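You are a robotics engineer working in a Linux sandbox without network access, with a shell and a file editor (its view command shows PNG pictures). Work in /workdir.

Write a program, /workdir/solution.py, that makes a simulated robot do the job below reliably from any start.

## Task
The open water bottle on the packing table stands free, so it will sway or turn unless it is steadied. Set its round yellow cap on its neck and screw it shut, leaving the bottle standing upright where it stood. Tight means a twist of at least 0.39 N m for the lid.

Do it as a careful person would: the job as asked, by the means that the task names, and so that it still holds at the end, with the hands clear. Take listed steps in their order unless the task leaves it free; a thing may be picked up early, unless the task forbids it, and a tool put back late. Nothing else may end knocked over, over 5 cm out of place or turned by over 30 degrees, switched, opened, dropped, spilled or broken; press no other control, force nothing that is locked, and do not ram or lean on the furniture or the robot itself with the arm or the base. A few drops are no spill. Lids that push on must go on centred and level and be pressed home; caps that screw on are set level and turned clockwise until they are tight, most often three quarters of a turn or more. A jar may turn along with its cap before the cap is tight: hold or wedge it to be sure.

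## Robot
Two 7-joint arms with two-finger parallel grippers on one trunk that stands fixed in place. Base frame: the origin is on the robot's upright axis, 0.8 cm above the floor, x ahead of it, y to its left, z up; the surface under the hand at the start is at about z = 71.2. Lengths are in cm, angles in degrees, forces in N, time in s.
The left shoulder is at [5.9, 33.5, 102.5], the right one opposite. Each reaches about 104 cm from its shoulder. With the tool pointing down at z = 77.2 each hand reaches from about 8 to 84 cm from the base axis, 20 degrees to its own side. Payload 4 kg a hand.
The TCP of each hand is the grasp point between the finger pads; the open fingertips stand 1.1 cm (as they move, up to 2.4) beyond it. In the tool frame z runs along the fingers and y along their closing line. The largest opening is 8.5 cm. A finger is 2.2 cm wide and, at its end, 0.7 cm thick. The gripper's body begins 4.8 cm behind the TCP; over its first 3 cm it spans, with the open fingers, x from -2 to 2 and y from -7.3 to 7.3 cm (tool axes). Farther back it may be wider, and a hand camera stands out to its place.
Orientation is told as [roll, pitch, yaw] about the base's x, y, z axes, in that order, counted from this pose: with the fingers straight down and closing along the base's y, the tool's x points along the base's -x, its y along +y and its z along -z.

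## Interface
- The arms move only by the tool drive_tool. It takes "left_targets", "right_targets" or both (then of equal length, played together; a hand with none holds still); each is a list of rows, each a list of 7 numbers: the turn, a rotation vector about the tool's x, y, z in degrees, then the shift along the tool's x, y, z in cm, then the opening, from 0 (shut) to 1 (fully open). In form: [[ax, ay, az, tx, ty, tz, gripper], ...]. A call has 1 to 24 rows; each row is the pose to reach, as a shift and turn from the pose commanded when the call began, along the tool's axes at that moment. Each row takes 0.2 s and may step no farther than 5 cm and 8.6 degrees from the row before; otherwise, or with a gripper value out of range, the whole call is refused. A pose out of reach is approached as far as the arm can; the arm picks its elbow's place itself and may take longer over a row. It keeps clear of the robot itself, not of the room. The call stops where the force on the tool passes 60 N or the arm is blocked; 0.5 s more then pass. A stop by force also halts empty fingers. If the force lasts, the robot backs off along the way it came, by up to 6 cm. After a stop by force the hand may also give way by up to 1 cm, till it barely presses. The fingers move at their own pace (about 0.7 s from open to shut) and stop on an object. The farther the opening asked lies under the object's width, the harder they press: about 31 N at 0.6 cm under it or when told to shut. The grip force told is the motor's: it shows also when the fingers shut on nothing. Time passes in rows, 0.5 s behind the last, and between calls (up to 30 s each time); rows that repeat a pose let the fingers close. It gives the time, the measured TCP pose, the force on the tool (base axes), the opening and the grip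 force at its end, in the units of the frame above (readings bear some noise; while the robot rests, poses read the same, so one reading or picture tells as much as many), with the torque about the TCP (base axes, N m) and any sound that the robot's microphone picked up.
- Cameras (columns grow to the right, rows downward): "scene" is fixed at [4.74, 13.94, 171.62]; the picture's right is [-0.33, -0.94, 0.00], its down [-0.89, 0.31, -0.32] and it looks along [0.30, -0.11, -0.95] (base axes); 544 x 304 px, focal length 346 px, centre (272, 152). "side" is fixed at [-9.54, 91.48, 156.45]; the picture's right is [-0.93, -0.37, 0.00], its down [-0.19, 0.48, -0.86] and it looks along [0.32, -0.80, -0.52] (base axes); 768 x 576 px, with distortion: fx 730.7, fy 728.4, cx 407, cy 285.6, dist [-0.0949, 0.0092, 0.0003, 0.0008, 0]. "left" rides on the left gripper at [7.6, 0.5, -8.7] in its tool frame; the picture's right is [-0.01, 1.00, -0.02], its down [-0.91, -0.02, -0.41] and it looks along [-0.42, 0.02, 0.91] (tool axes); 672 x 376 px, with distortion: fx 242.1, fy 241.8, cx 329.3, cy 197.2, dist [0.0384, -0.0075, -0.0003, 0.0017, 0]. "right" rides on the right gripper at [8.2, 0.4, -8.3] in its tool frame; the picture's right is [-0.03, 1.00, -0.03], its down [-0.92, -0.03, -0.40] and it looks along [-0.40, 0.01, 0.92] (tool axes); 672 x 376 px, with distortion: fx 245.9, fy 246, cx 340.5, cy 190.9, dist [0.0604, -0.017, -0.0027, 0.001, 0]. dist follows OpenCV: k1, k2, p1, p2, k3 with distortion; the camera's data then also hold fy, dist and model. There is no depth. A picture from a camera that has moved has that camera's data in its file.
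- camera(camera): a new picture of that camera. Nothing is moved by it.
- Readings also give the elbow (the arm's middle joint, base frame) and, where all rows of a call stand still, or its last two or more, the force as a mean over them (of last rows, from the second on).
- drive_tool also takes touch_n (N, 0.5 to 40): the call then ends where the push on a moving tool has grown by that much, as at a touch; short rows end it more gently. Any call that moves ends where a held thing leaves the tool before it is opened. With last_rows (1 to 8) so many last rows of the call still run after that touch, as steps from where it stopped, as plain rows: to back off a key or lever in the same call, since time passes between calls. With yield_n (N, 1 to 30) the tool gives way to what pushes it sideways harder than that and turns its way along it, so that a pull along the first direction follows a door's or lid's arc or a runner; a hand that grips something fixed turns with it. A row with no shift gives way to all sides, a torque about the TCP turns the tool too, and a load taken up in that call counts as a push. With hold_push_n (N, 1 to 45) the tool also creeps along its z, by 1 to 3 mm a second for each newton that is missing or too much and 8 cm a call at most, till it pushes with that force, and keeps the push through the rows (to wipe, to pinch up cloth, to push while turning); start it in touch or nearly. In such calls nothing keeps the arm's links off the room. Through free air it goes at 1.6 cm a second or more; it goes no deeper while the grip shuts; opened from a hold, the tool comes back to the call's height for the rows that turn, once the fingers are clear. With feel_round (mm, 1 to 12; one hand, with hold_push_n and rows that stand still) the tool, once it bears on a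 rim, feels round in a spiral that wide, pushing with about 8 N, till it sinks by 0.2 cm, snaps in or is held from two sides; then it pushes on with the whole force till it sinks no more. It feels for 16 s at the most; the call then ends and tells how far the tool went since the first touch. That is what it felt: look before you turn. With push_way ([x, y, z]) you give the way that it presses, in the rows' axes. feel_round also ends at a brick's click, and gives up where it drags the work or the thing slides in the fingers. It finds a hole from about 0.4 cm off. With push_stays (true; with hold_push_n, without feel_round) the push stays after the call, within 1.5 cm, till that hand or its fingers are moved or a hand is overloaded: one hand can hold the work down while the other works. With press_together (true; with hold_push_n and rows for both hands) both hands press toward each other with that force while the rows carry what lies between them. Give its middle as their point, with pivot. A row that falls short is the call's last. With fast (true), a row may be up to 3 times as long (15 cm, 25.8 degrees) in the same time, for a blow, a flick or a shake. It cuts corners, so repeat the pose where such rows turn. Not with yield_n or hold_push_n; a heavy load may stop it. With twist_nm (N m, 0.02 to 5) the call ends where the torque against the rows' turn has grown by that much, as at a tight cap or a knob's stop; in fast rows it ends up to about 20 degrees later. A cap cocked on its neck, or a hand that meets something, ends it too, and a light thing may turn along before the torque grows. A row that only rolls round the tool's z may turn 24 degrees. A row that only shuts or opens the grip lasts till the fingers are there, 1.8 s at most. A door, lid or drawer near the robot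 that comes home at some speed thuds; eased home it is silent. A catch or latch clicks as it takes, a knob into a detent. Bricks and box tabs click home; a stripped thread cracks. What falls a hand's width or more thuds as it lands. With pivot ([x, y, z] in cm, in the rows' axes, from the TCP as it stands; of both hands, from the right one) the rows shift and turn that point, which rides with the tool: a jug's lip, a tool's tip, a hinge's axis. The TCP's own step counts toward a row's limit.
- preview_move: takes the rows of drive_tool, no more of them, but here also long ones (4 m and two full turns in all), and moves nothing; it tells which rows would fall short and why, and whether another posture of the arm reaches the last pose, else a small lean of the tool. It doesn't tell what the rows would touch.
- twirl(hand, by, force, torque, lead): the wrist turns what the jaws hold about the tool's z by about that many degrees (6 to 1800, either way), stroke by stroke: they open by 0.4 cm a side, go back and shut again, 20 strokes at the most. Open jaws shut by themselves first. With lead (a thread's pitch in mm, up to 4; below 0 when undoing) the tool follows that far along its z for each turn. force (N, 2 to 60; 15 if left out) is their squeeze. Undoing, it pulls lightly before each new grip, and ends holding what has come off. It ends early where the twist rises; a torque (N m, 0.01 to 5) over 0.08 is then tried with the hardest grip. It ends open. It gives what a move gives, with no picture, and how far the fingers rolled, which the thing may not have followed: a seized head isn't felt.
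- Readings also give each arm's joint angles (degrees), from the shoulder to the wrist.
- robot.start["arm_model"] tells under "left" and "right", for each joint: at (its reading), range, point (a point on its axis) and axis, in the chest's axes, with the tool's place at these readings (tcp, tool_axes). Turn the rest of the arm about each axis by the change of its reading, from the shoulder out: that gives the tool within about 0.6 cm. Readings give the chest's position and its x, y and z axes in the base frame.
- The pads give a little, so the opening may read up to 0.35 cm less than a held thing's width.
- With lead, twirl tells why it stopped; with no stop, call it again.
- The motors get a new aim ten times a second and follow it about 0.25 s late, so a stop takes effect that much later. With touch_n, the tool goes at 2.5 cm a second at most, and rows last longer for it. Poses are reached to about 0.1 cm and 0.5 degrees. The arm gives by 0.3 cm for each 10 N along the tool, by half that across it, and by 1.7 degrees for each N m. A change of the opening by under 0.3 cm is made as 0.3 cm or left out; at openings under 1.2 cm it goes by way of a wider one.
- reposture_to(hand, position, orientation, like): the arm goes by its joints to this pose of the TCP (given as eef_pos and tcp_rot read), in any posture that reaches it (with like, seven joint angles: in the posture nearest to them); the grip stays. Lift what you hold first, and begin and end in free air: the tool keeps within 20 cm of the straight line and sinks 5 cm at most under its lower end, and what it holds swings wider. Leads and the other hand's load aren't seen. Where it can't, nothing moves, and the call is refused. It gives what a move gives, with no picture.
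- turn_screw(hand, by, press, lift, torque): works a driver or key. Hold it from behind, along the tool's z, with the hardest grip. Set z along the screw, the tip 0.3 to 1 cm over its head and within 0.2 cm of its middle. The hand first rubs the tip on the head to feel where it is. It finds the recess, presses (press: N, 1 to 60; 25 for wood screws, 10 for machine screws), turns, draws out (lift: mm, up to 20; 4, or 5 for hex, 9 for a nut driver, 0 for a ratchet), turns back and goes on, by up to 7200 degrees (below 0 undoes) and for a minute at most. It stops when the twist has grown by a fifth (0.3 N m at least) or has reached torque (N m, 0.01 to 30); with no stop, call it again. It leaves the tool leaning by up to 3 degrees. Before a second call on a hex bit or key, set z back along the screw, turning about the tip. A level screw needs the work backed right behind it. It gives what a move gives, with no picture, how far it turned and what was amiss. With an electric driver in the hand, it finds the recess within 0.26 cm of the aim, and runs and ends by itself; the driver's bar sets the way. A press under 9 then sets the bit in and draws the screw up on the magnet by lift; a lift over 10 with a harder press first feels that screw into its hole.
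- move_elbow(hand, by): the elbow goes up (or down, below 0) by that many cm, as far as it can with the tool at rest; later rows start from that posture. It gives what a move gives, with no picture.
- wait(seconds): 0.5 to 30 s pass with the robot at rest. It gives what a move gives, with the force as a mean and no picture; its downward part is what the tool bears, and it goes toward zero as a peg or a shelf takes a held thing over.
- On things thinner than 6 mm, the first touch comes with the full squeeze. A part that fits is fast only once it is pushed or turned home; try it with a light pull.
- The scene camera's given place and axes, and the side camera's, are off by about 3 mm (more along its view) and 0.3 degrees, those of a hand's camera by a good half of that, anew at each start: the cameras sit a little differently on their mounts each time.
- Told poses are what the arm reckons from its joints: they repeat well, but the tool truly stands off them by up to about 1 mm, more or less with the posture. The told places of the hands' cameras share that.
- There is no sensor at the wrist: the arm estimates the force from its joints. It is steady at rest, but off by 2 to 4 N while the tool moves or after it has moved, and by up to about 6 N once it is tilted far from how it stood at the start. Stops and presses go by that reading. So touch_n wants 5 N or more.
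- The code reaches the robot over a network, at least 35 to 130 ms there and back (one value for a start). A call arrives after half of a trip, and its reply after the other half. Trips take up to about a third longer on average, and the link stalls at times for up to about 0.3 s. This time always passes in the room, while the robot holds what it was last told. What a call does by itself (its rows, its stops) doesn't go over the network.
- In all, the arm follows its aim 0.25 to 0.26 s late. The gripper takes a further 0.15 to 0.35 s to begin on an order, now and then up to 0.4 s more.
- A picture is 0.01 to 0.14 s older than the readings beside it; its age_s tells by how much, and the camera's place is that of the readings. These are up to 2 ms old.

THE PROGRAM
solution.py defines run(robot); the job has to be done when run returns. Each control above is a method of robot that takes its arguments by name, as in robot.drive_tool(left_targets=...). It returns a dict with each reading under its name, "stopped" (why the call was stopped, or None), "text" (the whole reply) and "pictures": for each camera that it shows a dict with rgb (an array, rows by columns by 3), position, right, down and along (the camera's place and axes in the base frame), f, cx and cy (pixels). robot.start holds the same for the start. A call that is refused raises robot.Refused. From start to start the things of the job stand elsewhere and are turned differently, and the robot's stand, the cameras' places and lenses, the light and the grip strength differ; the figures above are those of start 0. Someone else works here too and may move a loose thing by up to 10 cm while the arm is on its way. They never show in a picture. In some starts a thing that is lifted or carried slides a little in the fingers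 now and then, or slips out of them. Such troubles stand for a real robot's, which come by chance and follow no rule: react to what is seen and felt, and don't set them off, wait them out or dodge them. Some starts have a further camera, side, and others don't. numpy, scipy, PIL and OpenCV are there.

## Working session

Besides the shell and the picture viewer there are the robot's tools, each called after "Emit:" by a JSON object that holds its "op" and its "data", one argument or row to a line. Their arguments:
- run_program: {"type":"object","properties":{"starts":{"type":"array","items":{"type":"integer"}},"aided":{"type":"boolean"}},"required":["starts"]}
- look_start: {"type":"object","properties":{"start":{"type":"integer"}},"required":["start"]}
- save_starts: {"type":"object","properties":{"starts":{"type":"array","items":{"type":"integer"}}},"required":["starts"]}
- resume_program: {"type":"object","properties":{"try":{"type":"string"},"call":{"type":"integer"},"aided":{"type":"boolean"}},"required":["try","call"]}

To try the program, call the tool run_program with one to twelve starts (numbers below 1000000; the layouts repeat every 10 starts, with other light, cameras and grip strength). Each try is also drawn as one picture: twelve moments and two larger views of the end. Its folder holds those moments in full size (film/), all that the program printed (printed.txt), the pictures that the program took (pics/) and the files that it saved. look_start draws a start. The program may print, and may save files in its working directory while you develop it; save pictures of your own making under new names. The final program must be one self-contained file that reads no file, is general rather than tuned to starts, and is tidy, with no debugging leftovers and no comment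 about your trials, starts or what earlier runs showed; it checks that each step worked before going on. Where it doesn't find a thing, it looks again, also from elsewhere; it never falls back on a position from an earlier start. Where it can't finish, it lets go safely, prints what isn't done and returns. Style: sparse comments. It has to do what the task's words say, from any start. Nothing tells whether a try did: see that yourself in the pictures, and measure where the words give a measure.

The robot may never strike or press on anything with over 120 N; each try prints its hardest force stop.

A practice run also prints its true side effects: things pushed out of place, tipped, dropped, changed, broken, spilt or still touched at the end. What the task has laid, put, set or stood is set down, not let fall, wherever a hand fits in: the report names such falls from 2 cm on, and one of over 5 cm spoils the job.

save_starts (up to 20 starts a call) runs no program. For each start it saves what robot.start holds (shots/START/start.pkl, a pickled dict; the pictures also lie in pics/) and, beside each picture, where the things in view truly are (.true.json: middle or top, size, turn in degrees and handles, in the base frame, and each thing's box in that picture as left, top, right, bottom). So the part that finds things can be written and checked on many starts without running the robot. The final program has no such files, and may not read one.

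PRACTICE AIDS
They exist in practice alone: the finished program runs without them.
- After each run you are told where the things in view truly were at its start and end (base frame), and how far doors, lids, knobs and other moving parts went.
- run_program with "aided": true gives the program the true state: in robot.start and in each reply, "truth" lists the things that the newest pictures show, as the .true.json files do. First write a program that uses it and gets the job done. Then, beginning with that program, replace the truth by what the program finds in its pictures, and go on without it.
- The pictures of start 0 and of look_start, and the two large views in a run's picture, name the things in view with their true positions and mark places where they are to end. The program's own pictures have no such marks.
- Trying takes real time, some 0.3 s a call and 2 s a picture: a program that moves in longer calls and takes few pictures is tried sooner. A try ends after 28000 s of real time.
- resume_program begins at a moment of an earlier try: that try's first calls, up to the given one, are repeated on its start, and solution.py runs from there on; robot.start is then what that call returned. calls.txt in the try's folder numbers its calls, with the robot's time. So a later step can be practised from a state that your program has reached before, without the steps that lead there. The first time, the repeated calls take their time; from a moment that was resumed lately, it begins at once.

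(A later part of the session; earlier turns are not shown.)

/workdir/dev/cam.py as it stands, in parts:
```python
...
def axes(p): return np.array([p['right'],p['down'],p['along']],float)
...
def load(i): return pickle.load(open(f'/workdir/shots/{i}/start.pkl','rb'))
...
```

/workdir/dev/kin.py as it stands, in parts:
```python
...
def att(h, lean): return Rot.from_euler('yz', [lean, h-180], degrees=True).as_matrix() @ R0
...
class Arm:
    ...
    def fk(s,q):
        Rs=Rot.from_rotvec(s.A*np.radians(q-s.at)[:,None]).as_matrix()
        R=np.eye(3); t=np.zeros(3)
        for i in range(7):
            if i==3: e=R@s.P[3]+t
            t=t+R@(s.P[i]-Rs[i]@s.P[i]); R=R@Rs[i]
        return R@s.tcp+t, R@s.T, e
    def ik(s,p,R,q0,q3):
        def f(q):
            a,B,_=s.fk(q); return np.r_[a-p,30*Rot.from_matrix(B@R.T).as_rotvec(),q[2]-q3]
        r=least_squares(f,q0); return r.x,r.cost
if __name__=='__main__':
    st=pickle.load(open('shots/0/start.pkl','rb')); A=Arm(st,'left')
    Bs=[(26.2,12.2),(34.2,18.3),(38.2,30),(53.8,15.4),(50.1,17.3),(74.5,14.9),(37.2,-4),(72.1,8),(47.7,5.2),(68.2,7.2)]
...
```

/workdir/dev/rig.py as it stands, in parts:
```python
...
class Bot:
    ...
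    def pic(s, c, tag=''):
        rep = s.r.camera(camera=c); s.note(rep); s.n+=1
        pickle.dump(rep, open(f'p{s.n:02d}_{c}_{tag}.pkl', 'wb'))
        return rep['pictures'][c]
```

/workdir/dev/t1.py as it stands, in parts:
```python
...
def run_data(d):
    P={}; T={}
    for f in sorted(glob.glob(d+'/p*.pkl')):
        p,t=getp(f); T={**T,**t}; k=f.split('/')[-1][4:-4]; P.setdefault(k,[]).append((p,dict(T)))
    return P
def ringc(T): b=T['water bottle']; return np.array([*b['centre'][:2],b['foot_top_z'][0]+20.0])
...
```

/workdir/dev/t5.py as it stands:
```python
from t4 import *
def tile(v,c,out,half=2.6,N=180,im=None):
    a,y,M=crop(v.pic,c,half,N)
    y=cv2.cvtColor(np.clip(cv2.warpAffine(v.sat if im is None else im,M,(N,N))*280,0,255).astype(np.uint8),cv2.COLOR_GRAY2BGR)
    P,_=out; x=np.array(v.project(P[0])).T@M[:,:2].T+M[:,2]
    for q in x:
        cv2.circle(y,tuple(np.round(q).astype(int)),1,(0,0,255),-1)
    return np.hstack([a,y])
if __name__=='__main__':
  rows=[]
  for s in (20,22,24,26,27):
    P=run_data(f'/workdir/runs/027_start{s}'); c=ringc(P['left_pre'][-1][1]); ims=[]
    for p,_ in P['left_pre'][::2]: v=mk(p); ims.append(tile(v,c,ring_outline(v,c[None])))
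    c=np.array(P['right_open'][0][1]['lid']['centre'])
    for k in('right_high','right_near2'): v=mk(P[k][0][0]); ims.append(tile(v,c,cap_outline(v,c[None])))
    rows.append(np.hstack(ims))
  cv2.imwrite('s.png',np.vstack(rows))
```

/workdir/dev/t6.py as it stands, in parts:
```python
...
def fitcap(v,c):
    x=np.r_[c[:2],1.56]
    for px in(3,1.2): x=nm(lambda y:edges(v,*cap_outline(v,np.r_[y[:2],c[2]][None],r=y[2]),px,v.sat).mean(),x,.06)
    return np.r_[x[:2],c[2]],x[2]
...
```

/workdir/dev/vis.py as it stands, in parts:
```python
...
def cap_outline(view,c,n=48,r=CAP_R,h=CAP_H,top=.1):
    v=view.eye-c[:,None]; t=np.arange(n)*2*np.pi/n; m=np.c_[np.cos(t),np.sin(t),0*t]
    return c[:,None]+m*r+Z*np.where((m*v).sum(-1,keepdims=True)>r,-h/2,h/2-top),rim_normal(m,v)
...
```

Emit:
{"op": "resume_program", "data": {
  "try": "027_start27",
  "call": 42,
  "aided": true
}}

```text
start 27: the program ran to its end; ended at 170 s after 59 calls; force stops 0; side effects: water bottle is still touched; water bottle/cap is still touched; picture: runs/028_start27/film.png
truly, at the start (base frame, cm): water bottle middle [72.1, 8.0, 82.2], turned -121.0 degrees
truly, at the end (base frame, cm): water bottle middle [72.2, 8.1, 82.3], turned -112.0 degrees; lid middle [72.3, 8.4, 94.1], turned 150.0 degrees; spare zip bag middle [88.5, 5.0, 71.7]; spare zip bag middle [88.8, 5.8, 71.9]; spare zip bag middle [88.6, 5.2, 71.8]; spare zip bag middle [88.7, 5.9, 71.6]; spare zip bag middle [89.0, 5.6, 71.8]; spare zip bag middle [89.1, 5.5, 71.6]; storage box rear latch middle [91.9, 16.4, 85.5], turned to 92.0 degrees (shut 0.0, open 120.0); sponge middle [81.5, 31.1, 73.2]; cotton swab middle [99.8, 18.0, 74.6], turned 107.0 degrees; cotton swab middle [98.6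, 20.0, 73.2], turned 116.0 degrees; cotton swab middle [100.3, 18.3, 74.8], turned 150.0 degrees; cotton swab middle [99.8, 19.4, 74.1], turned 83.0 degrees; cotton swab middle [100.3, 17.7, 73.3], turned 100.0 degrees; cotton swab middle [99.2, 22.4, 76.4], turned 159.0 degrees
truly, parts that move: storage box rear latch turns from 0 (shut) to 120 (open) degrees: 92 at the start, 92 to 92 on the way, 92 at the end
-0.1 0 [-0.09 -0.07 -1.36] d): the force on the t
-0.2 0 [-0.11 -0.07 -1.35] d): the force on the t
-0.3 0 [-0.25 -0.01 -0.7 ] d): the force on the t
-0.4 0 [-0.38  0.02 -0.69] ): the force on the to
-0.5 0 [-0.53 -0.06 -0.71] d): the force on the t
-0.2 0.1 [-0.15 -0.01 -1.33] d): the force on the t
-0.2 0.2 [-0.19  0.2  -0.68] ): the force on the to
-0.2 0.3 [-0.19  0.21 -0.67] ): the force on the to
-0.2 -0.1 [-0.16 -0.12 -0.69] ): the force on the to
-0.2 -0.2 [-0.18 -0.21 -0.69] d): the force on the t
-0.2 -0.3 [-0.29 -0.33 -0.68] d): the force on the t
touch [ 0.05 -0.05 -0.68]
feel [ 0.07  0.13 -1.33] 9.8 stopped in row 2 (right hand): it sank and bears again, or is held from two sides; the commanded pose is now the measured one 
[([72.1, 8.2, 92.9], 1), ([72.1, 8.0, 82.2], 1)]
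touch [-0.18  0.29 -0.67]
feel [ 0.2   0.09 -1.33] 7.4 stopped in row 2 (right hand): it sank and bears again, or is held from two sides; the commanded pose is now the measured one 
[([72.2, 8.3, 92.9], 1), ([72.2, 8.1, 82.2], 1)]
touch [-0.5   0.02 -0.68]
feel [ 0.4  -0.02 -1.3 ] 12.7 stopped in row 2 (right hand): it sank and bears again, or is held from two sides; the commanded pose is now the measured one 
[([72.3, 8.4, 92.9], 1), ([72.2, 8.2, 82.3], 1)]
```

```bash
cd /workdir/dev && cat > t7.py <<'EOF'
from t6 import *
def spokes(v,c,r,mode):
    P,n=cap_outline(v,c[None],r=r,n=72); P,n=P[0],n[0]; px=np.linalg.norm(c-v.eye)/v.pic['f']
    s=np.linspace(-3.5,3.5,29); Q=P[:,None]+n[:,None]*(s*px)[:,None]
    rgb=cv2.GaussianBlur(v.pic['rgb'].astype(np.float32),(0,0),.6)
    col=np.stack([v.at(Q,rgb[...,k]) for k in range(3)],-1)
    if mode=='grad':
        g=np.linalg.norm(col[:,6:]-col[:,:-6],axis=-1)
    elif mode=='chroma':
        out=col[:,-4:].mean(1,keepdims=True); w=col[...,:2].mean(-1); f=w*(out[...,2]+10)/(out[...,:2].mean(-1)+10)-col[...,2]
        g=np.maximum(f[:,:-6]-f[:,6:],0)
    elif mode=='both':
        w=col[...,:2].mean(-1); b=col[...,2]; g=np.hypot(np.maximum(w[:,:-6]-w[:,6:],0),1.5*np.maximum(b[:,6:]-b[:,:-6],0))
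    d=s[3:-3][g.argmax(1)]*px
    return n,d,px
def fitcap2(v,c,mode):
    c,r=fitcap(v,c); r=1.56
    for _ in range(3):
        n,d,px=spokes(v,c,r,mode); t=np.arange(72)*np.pi/36; A=np.c_[n[:,:2],n[:,0]*np.cos(t)+n[:,1]*np.sin(t)]; w=np.ones(72)
        for _ in range(6):
            x=np.linalg.lstsq(A*w[:,None],d*w,rcond=None)[0]; w=1/np.sqrt(1+((A@x-d)/(.5*px))**2)
        c=c+np.r_[x[:2],0]; r+=x[2]
    return c,r
if __name__=='__main__':
 for mode in('grad','chroma','both'):
  A=[]
  for s in (20,21,22,23,24,26,27,28,29):
    P=run_data(f'/workdir/runs/027_start{s}')
    v=mk(P['right_open'][0][0]); c=np.array(P['right_grip'][0][1]['lid']['centre']); c,r=fitcap2(v,c,mode); cam=v.axes@(c-v.eye); out=f'{s} {r:.2f}'; L=[]
    for k in('right_grip','right_lift','right_aside','right_over'):
        for p,_ in P[k]:
            w=mk(p); g=w.eye+w.axes.T@cam; c2,r2=fitcap2(w,g,mode); e=(w.axes@(c2-g))[:2]; out+=f' | {e[0]:5.2f} {e[1]:5.2f} {r2:.2f}'; L.append([*e,r2])
    print(out); A.append(np.std(L,0))
  print(mode,np.mean(A,0))
EOF
python t7.py
```

```text
20 1.60 |  0.05 -0.02 1.55 |  0.09 -0.00 1.59 |  0.09 -0.00 1.58 |  0.09 -0.00 1.59 |  0.08 -0.01 1.59
21 1.54 | -0.11 -0.01 1.50 | -0.06  0.02 1.53 | -0.07  0.01 1.53 | -0.06  0.01 1.53 | -0.07  0.01 1.53
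22 1.54 | -0.08  0.01 1.54 | -0.07  0.10 1.53 | -0.07  0.09 1.53 | -0.07  0.09 1.53 | -0.07  0.09 1.53
23 1.54 | -0.11 -0.04 1.52 | -0.12 -0.02 1.54 | -0.04 -0.08 1.49 | -0.04 -0.07 1.49 | -0.04 -0.08 1.49
24 1.48 | -0.04 -0.01 1.45 |  0.01 -0.01 1.48 |  0.03 -0.03 1.46 |  0.02 -0.02 1.48 |  0.02 -0.02 1.48
26 1.49 | -0.04 -0.01 1.49 | -0.04 -0.03 1.48 | -0.03 -0.04 1.48 | -0.03 -0.01 1.46 | -0.03 -0.01 1.46
27 1.51 |  0.00 -0.02 1.50 | -0.01 -0.04 1.50 | -0.00 -0.05 1.50 |  0.00 -0.05 1.50 |  0.01 -0.07 1.52
28 1.51 |  0.06  0.05 1.52 |  0.05  0.01 1.50 |  0.05  0.01 1.50 |  0.06  0.01 1.50 |  0.06  0.01 1.50
29 1.53 | -0.05 -0.02 1.51 | -0.00 -0.02 1.53 |  0.00 -0.02 1.54 |  0.00 -0.03 1.53 |  0.01 -0.03 1.54
grad [0.01421237 0.01403692 0.01183957]
20 1.55 |  0.05  0.01 1.56 |  0.06  0.00 1.58 |  0.12  0.00 1.57 |  0.12  0.02 1.57 |  0.11  0.00 1.57
21 1.48 | -0.08  0.03 1.49 | -0.09  0.02 1.51 | -0.06  0.02 1.53 | -0.04  0.02 1.52 | -0.05  0.02 1.53
22 1.48 | -0.06  0.00 1.49 | -0.11  0.05 1.57 |  0.00  0.07 1.57 | -0.02  0.08 1.56 | -0.03  0.09 1.55
23 1.48 | -0.12 -0.02 1.50 | -0.13 -0.03 1.52 | -0.06 -0.06 1.57 | -0.06 -0.05 1.55 | -0.08 -0.04 1.54
24 1.45 |  0.02 -0.01 1.44 |  0.02 -0.00 1.46 |  0.04 -0.01 1.46 |  0.05 -0.02 1.46 |  0.04 -0.02 1.47
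26 1.45 | -0.02 -0.03 1.47 | -0.03 -0.02 1.48 | -0.02 -0.03 1.47 | -0.03  0.01 1.45 | -0.02  0.02 1.45
27 1.47 | -0.02 -0.04 1.47 |  0.00 -0.07 1.50 |  0.04 -0.09 1.52 |  0.06 -0.08 1.52 |  0.02 -0.06 1.50
28 1.48 |  0.06  0.05 1.48 |  0.07  0.04 1.49 |  0.06  0.05 1.49 |  0.08  0.03 1.50 |  0.06  0.04 1.49
29 1.51 |  0.00 -0.01 1.51 | -0.05 -0.04 1.55 |  0.04 -0.07 1.55 |  0.05 -0.03 1.51 |  0.06 -0.01 1.50
chroma [0.02285514 0.01454105 0.01566657]
20 1.60 |  0.08 -0.00 1.57 |  0.09 -0.00 1.59 |  0.09 -0.01 1.58 |  0.09 -0.00 1.58 |  0.09 -0.01 1.59
21 1.54 | -0.06  0.01 1.53 | -0.06  0.01 1.53 | -0.06  0.01 1.53 | -0.06  0.01 1.53 | -0.06  0.01 1.53
22 1.54 | -0.08  0.01 1.54 | -0.07  0.09 1.53 | -0.07  0.09 1.53 | -0.07  0.09 1.53 | -0.07  0.08 1.53
23 1.54 | -0.10 -0.04 1.52 | -0.12 -0.04 1.53 | -0.09 -0.03 1.54 | -0.09 -0.04 1.53 | -0.09 -0.03 1.54
24 1.48 |  0.02 -0.01 1.48 |  0.02 -0.01 1.48 |  0.02 -0.02 1.47 |  0.03 -0.02 1.48 |  0.02 -0.02 1.48
26 1.49 | -0.04 -0.01 1.49 | -0.04 -0.03 1.48 | -0.04 -0.04 1.48 | -0.04 -0.01 1.46 | -0.04 -0.01 1.46
27 1.51 |  0.00 -0.03 1.50 | -0.01 -0.05 1.50 | -0.00 -0.05 1.50 |  0.00 -0.05 1.50 |  0.01 -0.07 1.52
28 1.51 |  0.04  0.05 1.51 |  0.06  0.01 1.50 |  0.04  0.02 1.50 |  0.06  0.01 1.50 |  0.05  0.01 1.50
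29 1.52 |  0.00  0.00 1.53 | -0.00 -0.00 1.53 | -0.00 -0.01 1.53 | -0.00 -0.01 1.53 | -0.02 -0.09 1.61
both [0.00462818 0.01366759 0.00895645]
```

```bash
cd /workdir && cat > dev/main.py <<'EOF'
"""Screw the yellow cap onto the water bottle: the left hand steadies, the right hand turns."""
import cv2
import numpy as np
from scipy import ndimage
from scipy.spatial.transform import Rotation

# Sizes in cm; heights on the bottle count from its foot.
BODY_R = 3.2
LABEL_Z = (6.3, 11.25)
RING_R, RING_H, RING_Z = 1.5, 0.42, 20.0
CAP_R, CAP_H = 1.53, 1.3
SEAT_OVER_RING = 1.31
RIM_OVER_SEAT = 0.67
PITCH = 0.36

HOLD_Z = 11.5
HOLD_OPENING = 5.3      # holds the twist without crushing the thin wall
TIGHT_NM = 0.52         # 0.39 asked, plus a margin for the noisy readings
STROKE = 70
WRIST = 31.0
REACH = 71.8

Z = np.array([0.0, 0.0, 1.0])
TOOL_DOWN = np.diag([-1.0, 1.0, -1.0])
SHOULDER = {"left": np.array([5.9, 33.5, 102.5]), "right": np.array([5.9, -33.5, 102.5])}
TABLE = np.array([58.0, 0.0, 71.7])    # middle of the searched space
# The gripper as balls in its own frame: x, y, z, radius.
HAND = np.array([(0, s * y, z, r) for s in (-1, 1)
                 for y, z, r in ((3.3, 0.5, 1.4), (4.3, -3, 1.9), (4.6, -6.5, 2.2))]
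                + [(0, 0, -z, 4.6) for z in (11, 16, 21, 26, 31)]
                + [(8, 0, -9, 2.8), (5.5, 2.5, -17, 2.8), (5.5, -2.5, -17, 2.8)])


class Failed(Exception):
    """The job can't go on."""


class Retry(Exception):
    """The cap has to be found and fetched again."""


def log(*a):  #D
    print(*[np.round(x, 2) if isinstance(x, (float, np.ndarray)) else x for x in a], file=open("log.txt", "a"))  #D
# ---------------------------------------------------------------- geometry

def norm(v):
    return np.linalg.norm(v, axis=-1)


def unit(v):
    return v / (norm(v)[..., None] + 1e-9)


def way(heading):
    a = np.radians(heading)
    return np.stack([np.cos(a), np.sin(a), np.zeros_like(a)], -1)


def azimuth(v):
    return np.degrees(np.arctan2(v[1], v[0]))


def attitude(heading, lean):
    """Tool axes with the camera toward heading and the fingers raised that way by lean."""
    return Rotation.from_euler("yz", [lean, heading - 180], degrees=True).as_matrix() @ TOOL_DOWN


def cap_grasp(cap, heading, lean):
    """Pose that has the pads' lowest corner at the cap's axis, just above its lower edge."""
    axes, t = attitude(heading, lean), np.radians(lean)
    ahead = min(1.1 * np.cos(t) - 0.15, 1.3 * np.tan(t))
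    tips = cap + Z * (0.18 - CAP_H / 2 + 1.1 * np.sin(t)) + way(heading) * ahead
    return tips - 2.32 * axes[:, 2], axes


def wrist_offset(pos, axes):
    return pos - WRIST * axes[:, 2] - SHOULDER["right"]


def within_reach(pos, axes):
    v = wrist_offset(pos, axes)
    excess = norm(v[:2]) - np.sqrt(REACH ** 2 - v[2] ** 2)
    return pos - max(excess, 0) * way(azimuth(v)), axes


def grid(centre, radius, step, heights=(0,)):
    n = int(radius / step + 0.5)
    side = np.arange(-n, n + 1) * step
    return centre + np.stack(np.meshgrid(side, side, heights), -1).reshape(-1, 3)


def triangulate(views, points):
    """The place nearest to the sight lines through the points, and how far they miss it."""
    lines = [unit(p - v.eye) for v, p in zip(views, points)]
    across = [np.eye(3) - np.outer(d, d) for d in lines]
    place = np.linalg.solve(sum(across), sum(m @ v.eye for m, v in zip(across, views)))
    return place, max(norm(m @ (place - v.eye)) for m, v in zip(across, views))


# ------------------------------------------------------------------ vision

class View:
    def __init__(self, picture):
        self.picture = picture
        self.eye = np.array(picture["position"], float)
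        self.axes = np.array([picture[k] for k in ("right", "down", "along")], float)
        red, green, blue = cv2.split(cv2.GaussianBlur(picture["rgb"].astype(np.float32), (0, 0), 0.65))
        self.warm, self.blue = (red + green) / 2, blue
        self.yellow = np.log((self.warm + 12) / (blue + 12))
        self.green = np.log((green + 12) / (red + 12))

    def project(self, points):
        pic = self.picture
        c = (points - self.eye) @ self.axes.T
        depth = np.where(c[..., 2] > 1, c[..., 2], np.nan)
        x, y = c[..., 0] / depth, c[..., 1] / depth
        k1, k2, p1, p2, k3 = pic.get("dist", [0] * 5)
        q = np.minimum(x * x + y * y, 2.5)
        s = 1 + q * (k1 + q * (k2 + q * k3))
        return (pic["cx"] + pic["f"] * (x * s + 2 * p1 * x * y + p2 * (q + 2 * x * x)),
                pic["cy"] + pic.get("fy", pic["f"]) * (y * s + 2 * p2 * x * y + p1 * (q + 2 * y * y)))

    def sample(self, image, points):
        """The image's values where these points show; NaN outside the picture."""
        column, row = self.project(points)
        return ndimage.map_coordinates(image, np.nan_to_num([row, column], nan=-9), order=1, cval=np.nan)

    def pixel_size(self, point):
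        return norm(point - self.eye) / self.picture["f"]


def rim_normal(outward, sight):
    """Outward normal of a level circle's outline, square to the line of sight."""
    return unit(outward * sight[..., 2:] - Z * (outward * sight).sum(-1, keepdims=True))


def bottle_contrast(view, rings, image, high, low, full):
    """Mean of image[high] - image[low], in units of full, for a bottle under each ring place.

    The points are given as (toward the camera, sideways, height)."""
    toward = unit((view.eye - rings[:, None]) * [1, 1, 0])
    p = np.array(high + low, float)
    values = view.sample(image, rings[:, None] + p[:, :1] * toward + p[:, 1:2] * np.cross(Z, toward)
                         + (p[:, 2:] - RING_Z) * Z)
    return np.nan_to_num(np.tanh((values[:, :len(high)] - values[:, len(high):]) / full)).mean(1)


def front(radius, height, n=3):
    return [(radius * np.cos(t), radius * np.sin(t), height) for t in np.linspace(-0.7, 0.7, n)]


def flank(side, heights, ahead=0.0):
    return [(ahead, side, z) for z in heights]


def bottle_score(view, rings):
    """Near 1 for a pale body on the wood, with a green-edged label and a yellow ring."""
    def yellower(high, low):
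        return bottle_contrast(view, rings, view.yellow, high, low, 0.11)

    def paler(heights):
        return np.minimum(*[yellower(flank(s * (BODY_R + 0.7), heights), flank(s * (BODY_R - 0.7), heights))
                            for s in (-1, 1)])

    band = np.minimum(*[bottle_contrast(view, rings, view.green, front(BODY_R, 6.7), front(BODY_R, z), 0.09)
                        for z in (4.5, 9.5)])
    return (0.2 * (paler((8, 9.2, 10.4)) + paler((1.5, 3.5)) + band)
            + 0.15 * yellower(front(RING_R, RING_Z), front(1.4, 18.6))
            + 0.05 * yellower(front(RING_R, RING_Z), front(-1.2, 22))
            + 0.1 * yellower(front(BODY_R, 5.3), front(BODY_R, 9.5))
            + 0.1 * yellower(front(BODY_R + 0.7, -0.7), front(BODY_R, 1.5)))


def fit_bottle(view, ring):
    """The ring's place from a close side view, by the edges of the ring and of the label."""
    def score(rings, d):
        def edge(image, high, low, full):
            return bottle_contrast(view, rings, image, high, low, full)

        total = 0
        for s in (-1, 1):
            z, inside = RING_Z + s * RING_H / 2, min(d, RING_H / 2)
            total += edge(view.yellow, front(RING_R, z - s * inside, 7), front(RING_R, z + s * d, 7), 0.6)
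            total += edge(view.yellow, flank(s * (RING_R - d), [RING_Z]), flank(s * (RING_R + d), [RING_Z]), 0.6) / 2
            total += edge(view.yellow, flank(s * (wide + d), label, ahead), flank(s * (wide - d), label, ahead), 0.4)
        total += edge(view.green, front(BODY_R, LABEL_Z[0] + 0.2, 7), front(BODY_R, LABEL_Z[0] - 0.1 - d, 7), 0.4)
        return total + edge(view.green, front(BODY_R, LABEL_Z[1], 7), front(BODY_R, LABEL_Z[1] - 0.4, 7), 0.2) / 2

    label = np.linspace(7, 11, 7)
    ahead = BODY_R ** 2 / max(norm((ring - view.eye)[:2]), 2 * BODY_R)
    wide = np.sqrt(BODY_R ** 2 - ahead ** 2)
    for radius, step, d in ((1.75, 0.25, 0.3), (0.42, 0.07, 0.12)):
        rings = grid(ring, radius, step, np.arange(-radius, radius + 0.01, step))
        ring = rings[score(rings, d).argmax()]
    return ring


def fit_ring(view, ring, radius=0.9):
    """The neck ring seen from above, kept at the given height, and its contrast."""
    def score(rings, pixels):
        sight = view.eye - rings[:, None]
        wall = (outward * sight).sum(-1, keepdims=True) > RING_R
        d = rim_normal(outward, sight) * pixels * view.pixel_size(ring)
        outer = rings[:, None] + outward * RING_R + Z * np.where(wall, -RING_H / 2, RING_H / 2)
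        inner = rings[:, None] + outward * (RING_R - 0.12) + Z * RING_H / 2
        steps = np.hstack([view.sample(image, outer - d) - view.sample(image, outer + d),
                           (view.sample(image, inner + d) - view.sample(image, inner - d))[:, 4:-4]])
        return np.nan_to_num(np.tanh(steps / 40)).mean(1)

    image = view.warm - 0.7 * view.blue
    outward = way(azimuth(view.eye - ring) + np.linspace(-115, 115, 24))
    for reach, step, pixels in ((radius, 0.05, 1.5), (0.1, 0.01, 1.0)):
        rings = grid(ring, reach, step)
        scores = score(rings, pixels)
        ring = rings[scores.argmax()]
    return ring, scores.max()


def cap_outline(view, caps, n, radius=CAP_R):
    outward, sight = way(np.arange(n) * 360 / n), view.eye - caps[..., None, :]
    wall = (outward * sight).sum(-1, keepdims=True) > radius
    points = caps[..., None, :] + outward * radius + Z * np.where(wall, -CAP_H / 2, CAP_H / 2 - 0.1)
    return points, rim_normal(outward, sight), outward


def cap_score(view, caps):
    """How much yellower a cap-sized patch is than all that surrounds it."""
    points, normals, _ = cap_outline(view, caps, 12)
    inside = np.sort(np.nan_to_num(view.sample(view.yellow, points - 0.55 * normals)), 1)
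    outside = np.sort(np.nan_to_num(view.sample(view.yellow, points + 0.8 * normals), nan=9), 1)
    return np.tanh(2 * np.maximum(inside[:, :8].mean(1) - outside[:, -3:].mean(1), 0))


def fit_cap(view, cap):
    """The cap's middle, kept at the given height, and the radius that it seems to have there."""
    radius, pixel = CAP_R, view.pixel_size(cap)
    caps = grid(cap, 0.7, 0.07)
    points, normals, _ = cap_outline(view, caps, 24)
    steps = view.sample(view.yellow, points - 0.15 * normals) - view.sample(view.yellow, points + 0.15 * normals)
    cap = caps[np.nan_to_num(np.tanh(steps / 0.6)).mean(1).argmax()]
    for _ in range(3):
        points, normals, outward = cap_outline(view, cap, 72, radius)
        along = np.linspace(-3.5, 3.5, 29) * pixel
        spokes = points[:, None] + normals[:, None] * along[:, None]
        warm, blue = (np.nan_to_num(view.sample(image, spokes)) for image in (view.warm, view.blue))
        edge = np.hypot(np.maximum(warm[:, :-6] - warm[:, 6:], 0), 1.5 * np.maximum(blue[:, 6:] - blue[:, :-6], 0))
        offsets = along[3:-3][edge.argmax(1)]
        slopes, weights = np.c_[normals[:, :2], (normals * outward).sum(1)], np.ones(72)
        for _ in range(6):
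            change = np.linalg.lstsq(slopes * weights[:, None], offsets * weights, rcond=None)[0]
            weights = 1 / np.hypot(1, (slopes @ change - offsets) / (0.5 * pixel))
        cap, radius = cap + [*change[:2], 0], radius + change[2]
    return cap, radius


def search(score, views, centre, radius, step, any_height=False, allowed=None):
    """The best place round centre and its score, summed over the views."""
    def total(places):
        return sum(np.maximum(score(view, places), 0) for view in views)

    places = grid(centre, radius, step, (-0.7, 0.7) if any_height else (0,))
    if allowed:
        places = places[allowed(places)]
    scores, peaks = total(places), []
    for _ in range(8):
        peak = places[scores.argmax()]
        scores[norm(places - peak) < 3] = -1
        peaks.append(grid(peak, 1.4 * step, step / 3, np.linspace(-0.9, 0.9, 7) if any_height else (0,)))
    places = np.vstack(peaks)
    scores = total(places)
    return places[scores.argmax()], scores.max()


# ------------------------------------------------------------------ motion

class Hand:
    def __init__(self, robot, name, readings):
        self.robot, self.name, self.readings = robot, name, readings
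        self.asked = 8.5

    def read(self, what):
        return np.array(self.readings[f"{self.name}_{what}"], float)

    @property
    def pos(self):
        return self.read("eef_pos")

    @property
    def axes(self):
        return Rotation.from_euler("xyz", self.read("tcp_rot"), degrees=True).as_matrix() @ TOOL_DOWN

    def drive(self, poses, **options):
        """Run through up to 24 poses; returns why the call stopped, or ''."""
        start, frame = self.pos, self.axes
        rows = [[*Rotation.from_matrix(frame.T @ axes).as_rotvec(degrees=True), *(frame.T @ (pos - start)),
                 self.asked / 8.5] for pos, axes in poses]
        reply = self.robot.drive_tool(**{f"{self.name}_targets": np.array(rows).tolist()}, **options)
        self.readings.update(reply)
        log("   ", reply["time"], self.name[0], self.pos, "e", norm(self.pos - poses[-1][0]), "o", self.read("opening"), self.read("finger_force"), np.round(self.read("joint angles")).astype(int).tolist(), (reply["stopped"] or "")[:70])  #D
        return reply["stopped"] or ""

    def line(self, pos, axes, step):
        start, frame = self.pos, self.axes
        turn = Rotation.from_matrix(axes @ frame.T).as_rotvec()
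        n = int(np.ceil(max(norm(pos - start) / step, np.degrees(norm(turn)) / 7.5, 1)))
        return [(start + (pos - start) * s, Rotation.from_rotvec(turn * s).as_matrix() @ frame)
                for s in np.arange(1, n + 1) / n]

    def move(self, pos, axes=None, step=3.0, within=0.5):
        """Go straight to a pose, correcting until it is reached."""
        pos, axes = np.array(pos, float), self.axes if axes is None else axes
        for _ in range(5):
            poses = self.line(pos, axes, step)
            stop = self.drive(poses[:24])
            if stop and "left the tool" not in stop:
                raise Failed(f"the {self.name} arm was stopped ({stop})")
            if not stop and len(poses) <= 24 and norm(self.pos - pos) < within:
                return
        if norm(self.pos - pos) > max(within, 0.5):
            raise Failed(f"the {self.name} arm can't reach {np.round(pos).tolist()}")

    def lower(self, pos, axes):
        """Go gently toward pos; tells whether something was touched on the way."""
        for _ in range(3):
            stop = self.drive(self.line(pos, axes, 0.15)[:24], touch_n=6)
            if "left the tool" not in stop and (stop or norm(self.pos - pos) < 0.3):
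                break
        return bool(stop)

    def grip(self, opening):
        self.asked = opening
        for _ in range(3):
            if not self.drive([(self.pos, self.axes)]):
                break

    def turn(self, centre, angle, step, pitch=0.0, **options):
        """Turn clockwise round the upright through centre; returns the angle made and the stop."""
        start, frame = self.pos, self.axes
        poses = []
        for a in np.linspace(0, angle, int(np.ceil(abs(angle) / step + 1e-6)) + 1)[1:]:
            spin = Rotation.from_euler("z", -a, degrees=True).as_matrix()
            poses.append((centre + spin @ (start - centre) - Z * pitch * a / 360, spin @ frame))
        stop = self.drive(poses, **options)
        return self.turned_since(frame), stop

    def turned_since(self, axes):
        return -Rotation.from_matrix(self.axes @ axes.T).as_rotvec(degrees=True)[2]


# --------------------------------------------------------------------- job

class Job:
    def __init__(self, robot):
        self.robot = robot
        self.readings = dict(robot.start)
        self.left = Hand(robot, "left", self.readings)
        self.right = Hand(robot, "right", self.readings)
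        self.fixed_cameras = [name for name in ("scene", "side") if name in robot.start["pictures"]]
        self.ring = None        # middle of the bottle's neck ring
        self.lean = None        # of the right hand, from taking the cap to the last stroke
        self.held = None        # the cap in the right camera's frame
        self.taken_at = None    # the pose of the pick, while the cap is carried
        self.sees_higher = 0.0  # the right camera's height error, known from touching the table

    def look(self, camera):
        rep = self.robot.camera(camera=camera)  #D
        self.n = getattr(self, "n", 0) + 1; tag = __import__("sys")._getframe(1).f_code.co_name  #D
        __import__("pickle").dump(rep, open(f"p{self.n:02d}_{camera}_{tag}.pkl", "wb"))  #D
        t = rep.get("truth") or []; t = t["things"] if isinstance(t, dict) else t  #D
        log("pic", self.n, camera, tag, [(o["centre"], o.get("yaw"), o.get("tilt")) for o in t if o["name"] in ("lid", "water bottle")])  #D
        return View(rep["pictures"][camera])  #D
        return View(self.robot.camera(camera=camera)["pictures"][camera])

    def look_all(self):
        return [self.look(name) for name in ["left", "right"] + self.fixed_cameras]

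    def get_ready(self):
        left, right = self.left, self.right
        right.move((46, -20, 110), attitude(100, 0), within=3)
        right.move((50, -20, 110), attitude(35, 35), within=3)
        # With its camera on top, the level left hand needs its wrist bent the other way.
        pos, axes = np.array([32.0, 50.0, 108.0]), attitude(-58, 78)
        for start in ([*left.pos[:2], 114], (40, 35, 116), (36, 45, 114)):
            left.move(start, within=5)
            try:
                self.readings.update(self.robot.reposture_to(
                    hand="left", position=(pos + 6 * Z).tolist(), like=[-77, 30, 0, 104, 133, -105, -29],
                    orientation=Rotation.from_matrix(axes @ TOOL_DOWN).as_euler("xyz", degrees=True).tolist()))
            except self.robot.Refused:
                continue
            left.move(pos, axes)
            return
        raise Failed("the left arm can't take its posture")

    # The bottle

    def hold_heading(self):
        return azimuth(self.ring - SHOULDER["left"]) - 42

    def hold_place(self, heading, back):
        return self.ring + Z * (HOLD_Z - RING_Z) - back * way(heading)

    def find_bottle(self):
        """Ends with the left hand high behind the bottle, having confirmed it from there."""
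        def allowed(rings):
            far = norm((rings - SHOULDER["left"])[:, :2])
            fresh = [norm((rings - place)[:, :2]) > 4 for place in ruled_out]
            return np.all([far > 20, far < 95, rings[:, 1] > -25, *fresh], 0)

        views, ruled_out = self.look_all(), []
        for _ in range(6):
            self.ring, total = search(bottle_score, views, TABLE + RING_Z * Z, 43, 0.8, True, allowed)
            heading = self.hold_heading()
            self.left.move(self.hold_place(heading, 22) + 24 * Z, attitude(heading, 76), within=3)
            views.append(self.look("left"))
            ring, score = search(bottle_score, views[-1:], self.ring, 12, 0.5)
            log("find_bottle", self.ring, total, ring, score)  #D
            if score > 0.62 and norm(ring - self.ring) < 3:
                self.ring = ring
                return
            ruled_out.append(self.ring)
            views = views[-1:] if score > 0.7 else views + [self.look(name) for name in self.fixed_cameras]
        raise Failed("the bottle wasn't found")

    def approach_bottle(self):
        """Bring the open left hand round the bottle; False if it is no longer where it was."""
        heading = self.hold_heading()
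        axes = attitude(heading, 90)
        for back in (17, 10, 5):
            self.left.move(self.hold_place(heading, back), axes)
            if back > 10:
                self.readings.update(self.robot.move_elbow(hand="left", by=20))
            view = self.look("left")
            ring, score = search(bottle_score, [view], self.ring, 2.5, 0.5, True)
            ring = fit_bottle(view, ring)
            log("approach", back, ring, score)  #D
            if score < 0.55 or norm(ring - self.ring) > 0.2 * back:
                self.left.move(self.hold_place(heading, 20), axes, within=4)
                self.left.move(self.left.pos + 24 * Z, attitude(heading, 76), within=3)
                return False
            self.ring = ring
        self.left.move(self.hold_place(heading, 4), axes)
        self.left.move(self.hold_place(heading, 0), axes, step=1, within=0.15)
        return True

    def hold_bottle(self):
        for _ in range(4):
            self.find_bottle()
            if not self.approach_bottle():
                continue
            # Closed in one go: in small steps the fingers hunt on the soft wall.
            self.left.grip(7.0)
            self.left.grip(HOLD_OPENING)
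            if self.left.read("opening") > HOLD_OPENING + 0.08:
                return
            self.release_bottle()
            self.left.move(self.left.pos + 24 * Z, within=3)
        raise Failed("the bottle couldn't be held")

    def release_bottle(self):
        if self.left.asked < 8.5:
            self.left.grip(8.5)
            self.left.move(self.left.pos - 12 * self.left.axes[:, 2], step=1.5, within=2)

    # Fetching the cap

    def turn_heading(self):
        return azimuth(self.ring - SHOULDER["right"])

    def clearance(self, pos, axes):
        """Gap between the right hand at this pose and the bottle or the left hand."""
        balls, others = pos + HAND[:, :3] @ axes.T, self.left.pos + HAND[:, :3] @ self.left.axes.T
        offsets = balls - self.ring
        offsets[:, 2] = np.maximum(offsets[:, 2] + 1.5, 0)
        return min((norm(offsets) - BODY_R - HAND[:, 3]).min(),
                   (norm(balls[:, None] - others) - HAND[:, 3] - HAND[:, 3:]).min())

    def plan_grasp(self, cap):
        """The most upright grasp that is clear of the bottle and reaches both cap and neck."""
        straight, plans = azimuth(cap - SHOULDER["right"]), []
        for lean in range(0, 60, 2):
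            if norm(wrist_offset(*cap_grasp(self.ring + 3 * Z, self.turn_heading() + STROKE / 2, lean))) > REACH:
                continue
            for turn in range(-100, 101, 10):
                pos, axes = cap_grasp(cap, straight + turn, lean)
                if norm(wrist_offset(pos + 2.5 * Z, axes)) < REACH:
                    gap = min(self.clearance(pos + up * Z, axes) for up in (0, 4, 8, 12, 16))
                    plans.append((min(gap, 2.5) - 0.005 * abs(turn) - 0.03 * lean, gap, straight + turn, lean))
        if not plans or max(plans)[1] < 0:
            raise Failed("the cap lies where the hand can't take it")
        log("plan", np.array(max(plans)), straight)  #D
        return max(plans)[2:]

    def find_cap(self):
        def allowed(caps):
            return norm((caps - self.ring)[:, :2]) > BODY_R + 1

        middle = np.array([TABLE[0], TABLE[1], self.ring[2] - RING_Z + CAP_H / 2])
        heading = self.turn_heading()
        for turn, offset in ((None, None), (-30, (-5, -25)), (10, (-5, -8)), (-30, (10, -30)), (40, (-15, -5))):
            if offset:
                self.right.move(*within_reach(self.ring + [*offset, 16], attitude(heading + turn, 25)), within=3)
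            cap, score = search(cap_score, self.look_all(), middle, 48, 0.6, allowed=allowed)
            log("find_cap", cap, score)  #D
            if score > 0.55:
                return cap
        raise Failed("the cap wasn't found")

    def sight_cap(self, cap, tolerance):
        """A new view of the cap and its place in it; it has to be within tolerance of cap."""
        view = self.look("right")
        place, score = search(cap_score, [view], cap, tolerance, 0.4)
        if score < 0.3:
            log("sight failed", place, score)  #D
            raise Retry("the cap isn't where it was")
        place, radius = fit_cap(view, place)
        log("sight", place, score, radius)  #D
        return view, place

    def rise(self):
        """Take the right hand up to where it passes over the bottle."""
        pos = self.right.pos
        pos[2] = max(pos[2], self.ring[2] + 7)
        self.right.move(*within_reach(pos, self.right.axes), within=1.5)

    def check_cap_held(self):
        if abs(self.right.read("opening") - 2 * CAP_R) > 0.4:
            raise Retry("the cap isn't in the fingers")

    def pick_cap(self):
        right, cap = self.right, self.find_cap()
        heading, self.lean = self.plan_grasp(cap)
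        pos, axes = cap_grasp(cap, heading, self.lean)
        right.asked = 5.5
        right.move(*within_reach(pos + 26 * Z, axes), within=1.5)
        _, cap = self.sight_cap(cap, 2.5)

        pos, _ = cap_grasp(cap, heading, self.lean)
        spots = [within_reach(pos - 8 * axes[:, 2] + 3 * Z + side * axes[:, 1], axes) for side in (6, -6)]
        right.move(*max(spots, key=lambda spot: self.clearance(*spot)))
        first, seen = self.sight_cap(cap, 1.2)
        right.move(*cap_grasp(seen + 2.5 * Z, heading, self.lean))
        second, cap = self.sight_cap(seen, 1.2)
        cap, miss = triangulate([first, second], [seen, cap])
        log("cap", cap, miss)  #D
        if miss > 0.2:
            raise Retry("the cap was moved")

        pos, _ = cap_grasp(cap, heading, self.lean)
        right.move(pos + Z, axes, within=0.15)
        if not right.lower(pos - 1.5 * Z, axes) or right.pos[2] > pos[2] + 0.25:
            raise Retry("the fingers didn't meet the table beside the cap")
        self.sees_higher = pos[2] - (right.pos[2] + 0.48)
        pos[2] -= self.sees_higher
        log("sees_higher", self.sees_higher)  #D
        right.move(pos, axes, within=0.12)
        self.sight_cap(cap, 0.4)
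        right.grip(0)
        self.check_cap_held()
        self.taken_at = pos, axes
        view, cap = self.sight_cap(cap, 0.8)
        self.held = view.axes @ (cap - view.eye)
        right.move(pos + 2 * Z, axes, step=1)
        self.rise()
        self.check_cap_held()

    # Closing the bottle

    def sight_neck(self, heading):
        """The ring's place, and the held cap's place from the TCP, both as the right camera sees them."""
        right, views = self.right, []
        for side in (6, -6):
            spot = self.ring + 3.6 * Z - 4.5 * way(heading) + side * way(heading - 90)
            right.move(*within_reach(*cap_grasp(spot, heading, self.lean)))
            self.check_cap_held()
            views.append(self.look("right"))
        ring = self.ring + self.sees_higher * Z
        for radius in (1.5, 0.3):
            places, contrasts = zip(*[fit_ring(view, ring, radius) for view in views])
            ring, miss = triangulate(views, places)
        log("ring", ring, miss, np.array(contrasts), ring - self.ring)  #D
        if miss > 0.2 or min(contrasts) < 0.12 or norm(ring - self.ring) > 2:
            return None, None
        view = views[-1]
        was = view.eye + self.held @ view.axes
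        cap, radius = fit_cap(view, was)
        log("held", cap - was, radius)  #D
        return ring, cap - right.pos

    def seat_cap(self):
        """Set the cap on the neck; returns the seat as the right camera sees it."""
        right = self.right
        for turn in (0, 12, 24):
            heading = self.turn_heading() - STROKE / 2 + turn
            axes = attitude(heading, self.lean)
            ring, offset = self.sight_neck(heading)
            if ring is None:
                continue
            seat = ring + SEAT_OVER_RING * Z
            pos = seat - offset
            right.move(pos + 2 * Z, axes)
            for feel in (False, False, True):
                right.move(pos + (RIM_OVER_SEAT + 0.5) * Z, axes, within=0.07)
                self.check_cap_held()
                touched = right.lower(pos - 0.9 * Z, axes)
                log("seat", right.pos - pos, touched)  #D
                if touched and feel and right.pos[2] - pos[2] > RIM_OVER_SEAT / 2:
                    right.drive([(right.pos, right.axes)] * 2, hold_push_n=8, feel_round=4)
                    log("felt", right.pos - pos)  #D
                self.check_cap_held()
                if touched and right.pos[2] - pos[2] < RIM_OVER_SEAT / 2:
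                    self.taken_at = None
                    return seat
            right.move(right.pos + 2 * Z, axes, step=0.5)
        raise Failed("the cap doesn't go onto the neck")

    def find_axis(self, seat):
        """Let the cap settle and see it from two headings, which cancels the camera's own offset."""
        right = self.right
        right.grip(4.8)
        _, first = self.sight_cap(seat, 1.2)
        angle, _ = right.turn(first, azimuth(right.axes[:, 0]) - self.turn_heading() - STROKE / 2, 7)
        _, second = self.sight_cap(first, 1.2)
        spin = np.exp(-1j * np.radians(angle))
        axis = (complex(*second[:2]) - spin * complex(*first[:2])) / (1 - spin)
        axis = np.array([axis.real, axis.imag, seat[2]])
        log("axis", axis, "first-seat", first - seat, "bias", first - axis, "head", self.turn_heading() - 35, "dz", right.pos - cap_grasp(axis - self.sees_higher * Z, self.turn_heading() + 35, self.lean)[0])  #D
        return (axis if norm(axis - second) < 0.8 else second) - self.sees_higher * Z

    def twist(self):
        """The twist between the hands, as a mean of both wrists over a few readings."""
        values = []
        for _ in range(3):
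            self.readings.update(self.robot.wait(seconds=0.5))
            values.append((self.right.read("torque")[2] - self.left.read("torque")[2]) / 2)
            log("      T", self.right.read("torque")[2], self.left.read("torque")[2])  #D
        return np.mean(values)

    def draw_tight(self, cap):
        """Turn on in small steps while the cap resists; returns the angle made and the last twist."""
        slack, frame = self.twist(), self.right.axes
        lf = self.left.axes  #D
        for step in range(8):
            self.right.turn(cap, 2.5, 1.3, PITCH)
            twist = self.twist() - slack
            log("twist", step, twist, "right lag", (2.5 * (step + 1) - self.right.turned_since(frame)) / 1.7, "left", self.left.turned_since(lf) / 1.7, self.left.read("opening"), self.left.read("finger_force"))  #D
            if "truth" in self.robot.start: self.look("right")  #D
            if twist > TIGHT_NM or (step > 1 and twist < 0.1):
                break
        return self.right.turned_since(frame), twist

    def screw_cap(self, cap):
        right, heading, total = self.right, self.turn_heading() + STROKE / 2, 0.0
        for _ in range(12):
            sunk = PITCH * min(total, 270) / 360
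            right.move(*cap_grasp(cap - sunk * Z, heading, self.lean), within=0.1)
            right.grip(0)
            self.check_cap_held()
            angle, stop = right.turn(cap, STROKE, 4, PITCH, twist_nm=0.3)
            log("stroke", angle, total + angle, right.read("torque")[2], self.left.read("torque")[2], right.read("ft_force"))  #D
            if stop:
                more, twist = self.draw_tight(cap)
                angle += more
                if twist > TIGHT_NM:
                    return
                if twist > 0.25:
                    raise Failed("the bottle slips before the cap is surely tight")
            total += angle
            right.grip(4.5)
            right.turn(cap, -angle, 7)
        raise Failed("the cap doesn't get tight")

    def withdraw_right(self):
        right = self.right
        if right.asked < 5.5:
            right.grip(5.5)
        right.move(right.pos - 2 * right.axes[:, 2], step=1, within=1.5)
        self.rise()

    def close_bottle(self):
        for _ in range(6):
            try:
                self.pick_cap()
                self.screw_cap(self.find_axis(self.seat_cap()))
                return
            except Retry as trouble:
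                reason, self.taken_at = trouble, None
                log("RETRY", trouble)  #D
                self.withdraw_right()
        raise Failed(reason)

    def put_cap_back(self):
        if self.taken_at:
            pos, axes = self.taken_at
            self.rise()
            self.right.move(*within_reach(pos + 25 * Z, axes), within=1.5)
            self.right.move(pos + 1.5 * Z, axes)
            self.right.lower(pos - Z, axes)

    def let_go(self):
        for step in (self.put_cap_back, self.withdraw_right, self.release_bottle):
            try:
                step()
            except (Failed, self.robot.Refused) as trouble:
                print(f"The hands may not be clear: {trouble}")

    def check_result(self):
        view = self.look("left")
        ring, score = search(bottle_score, [view], self.ring, 2, 0.5)
        ring = fit_bottle(view, ring)
        capped = bottle_contrast(view, ring[None], view.yellow, front(CAP_R, 21), front(1.4, 18.6), 0.3)[0]
        log("result", ring - self.ring, score, capped)  #D
        if score < 0.5 or capped < 0.5:
            print("Not confirmed: the bottle isn't seen standing capped in its place.")


def run(robot):
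    job = Job(robot)
    try:
        job.get_ready()
        job.hold_bottle()
        job.close_bottle()
    except (Failed, robot.Refused) as trouble:
        print(f"Not done: the cap isn't screwed tight, because {trouble}.")
        if job.ring is not None:
            job.let_go()
        return
    job.let_go()
    job.check_result()
EOF
cat > dev/t8.py <<'EOF'
import sys; sys.path.insert(0,'/workdir/dev')
from t1 import run_data,ringc
from cam import load
from main import *
import time
for s in range(20,30):
    P=run_data(f'/workdir/runs/027_start{s}'); c=ringc(P['left_high'][0][1]); t0=time.time()
    V=[View(P[k][0][0]) for k in('left_s1','right_s','scene_s')]
    st=load(s)['pictures']
    if 'side' in st: V.append(View(st['side']))
    r,sc=search(bottle_score,V,TABLE+RING_Z*Z,43,.8,True); r2,sc2=search(bottle_score,V,TABLE+RING_Z*Z,43,.8,True,lambda p:norm(p-c)>8)
    out=f'{s} {np.round(r-c,1)} {sc:.2f}/{sc2:.2f} {time.time()-t0:.1f}s'
    W=[View(P['left_high'][0][0])]; r,sc=search(bottle_score,W,c+[.3,.2,.5],12,.5); r2,sc2=search(bottle_score,W,c,25,.5,False,lambda p:norm(p-c)>8); out+=f' | high {np.round(r-c,1)} {sc:.2f}/{sc2:.2f}'
    h=azimuth(c-SHOULDER['left'])-42; M=np.array([way(h),way(h+90),Z])
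    for p,_ in P['left_pre']:
        v=View(p); r,sc=search(bottle_score,[v],r,2.5,.5,True); r=fit_bottle(v,r); out+=f' | {np.round(M@(r-c),2)} {sc:.2f}'
    print(out)
EOF
python dev/t8.py
```

```text
20 [ 0.1 -0.2  0. ] 1.02/0.80 1.0s | high [0.5 0.  0.5] 0.85/0.39 | [0.13 0.21 0.03] 0.89 | [ 0.07  0.21 -0.  ] 0.86 | [ 0.01  0.15 -0.03] 0.71
21 [ 25.4 -23.9  -1.2] 0.97/0.97 0.8s | high [0.3 0.2 0.5] 0.74/0.38 | [-0.05  0.09  0.1 ] 0.94 | [-0.13  0.04  0.14] 0.94 | [-0.12  0.03  0.11] 0.79
22 [ 0.3 -0.4  0. ] 1.88/0.91 0.8s | high [0.3 0.  0.5] 0.84/0.31 | [ 0.54  0.38 -0.02] 0.98 | [ 0.41  0.31 -0.05] 0.98 | [ 0.42  0.29 -0.02] 0.72
23 [0.2 0.3 0. ] 2.18/0.71 0.8s | high [0.1 0.5 0.5] 0.93/0.38 | [-0.28  0.22 -0.02] 0.99 | [-0.31  0.26 -0.05] 0.99 | [-0.33  0.19 -0.01] 0.89
24 [ 0.2 -0.2  0.4] 1.62/0.78 0.8s | high [0.3 0.2 0.5] 0.85/0.49 | [-0.14  0.13  0.4 ] 0.90 | [-0.04  0.08  0.37] 0.94 | [-0.14  0.02  0.39] 0.82
25 [-0.4 -0.1  0.5] 1.92/0.95 1.1s | high [0.3 0.2 0.5] 0.73/0.42 | [ 0.25  0.3  -0.09] 0.90 | [ 0.18  0.26 -0.05] 0.94 | [ 0.27  0.18 -0.08] 0.81
26 [ 0.3 -0.3  0.1] 2.72/0.89 1.1s | high [0.3 0.4 0.5] 0.94/0.33 | [-0.08  0.19 -0.01] 0.99 | [-0.11  0.12 -0.04] 0.99 | [-0.17  0.04 -0.  ] 0.93
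27 [0.3 0.  0.2] 2.39/0.67 1.1s | high [0.3 0.2 0.5] 0.89/0.26 | [0.17 0.36 0.17] 0.98 | [0.17 0.26 0.14] 0.98 | [0.07 0.21 0.18] 0.97
28 [-0.4  0.7  1.1] 2.14/0.74 1.1s | high [-0.   0.2  0.5] 0.97/0.31 | [-0.03  0.09  0.28] 0.97 | [-0.03  0.09  0.25] 0.99 | [-0.11  0.04  0.15] 0.86
29 [-0.1  0.5  0.5] 1.70/0.78 0.8s | high [-0.   0.5  0.5] 0.88/0.39 | [ 0.03  0.08 -0.06] 0.98 | [ 0.07  0.07 -0.09] 1.00 | [ 0.07  0.05 -0.06] 0.88
```

```bash
cd /workdir && python - <<'EOF'
import sys; sys.path.insert(0,'dev')
from kin import *
st=pickle.load(open('shots/0/start.pkl','rb')); A=Arm(st,'left')
for P,h,t in (((42,48,114),-78,70),((42,46,113),-78,68),((32,50,108),-58,78)):
    q,c=A.ik(np.array(P,float),att(h,t),np.array([-68,32,0,113,128,-102,-27.]),0); print(np.round(q),c,A.fk(q)[2])
import re
s=open('dev/main.py').read()
old=s[s.index("        pos, axes = np.array([32.0, 50.0, 108.0])"):s.index("    # The bottle\n")]
new='''        orientation = Rotation.from_matrix(attitude(-78, 68) @ TOOL_DOWN).as_euler("xyz", degrees=True)
        for start in ([*left.pos[:2], 114], (40, 35, 116), (36, 45, 114)):
            left.move(start, within=5)
            try:
                self.readings.update(self.robot.reposture_to(
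                    hand="left", position=[42, 46, 113], orientation=orientation.tolist(),
                    like=[-54, 32, 0, 87, 117, -106, -42]))
                return
            except self.robot.Refused:
                continue
        raise Failed("the left arm can't take its posture")

'''
s=s.replace(old,new)
s=s.replace('''    def find_bottle(self):''','''    def find_bottle(self, views):''').replace("        views, ruled_out = self.look_all(), []\n","        views, ruled_out = views + self.look_all(), []\n")
s=s.replace('''        for _ in range(4):
            self.find_bottle()
''','''        views = [self.look("left")]
        self.left.move((32, 50, 108), attitude(-58, 78))
        for _ in range(4):
            self.find_bottle(views)
            views = []
''')
open('dev/main.py','w').write(s)
EOF
cp dev/main.py solution.py
```

```text
[ -55.   35.   -0.   79.  130. -117.  -48.] 8.419796157890176e-28 [ 19.10257399  53.03159919 137.11956728]
[ -54.   32.   -0.   83.  131. -114.  -47.] 1.0912970126609168e-16 [ 18.79465858  51.48067431 138.0831347 ]
[ -77.   33.   -0.  105.  133. -108.  -30.] 2.2014282827165524e-27 [ 10.62118616  55.36682493 137.85424314]
```

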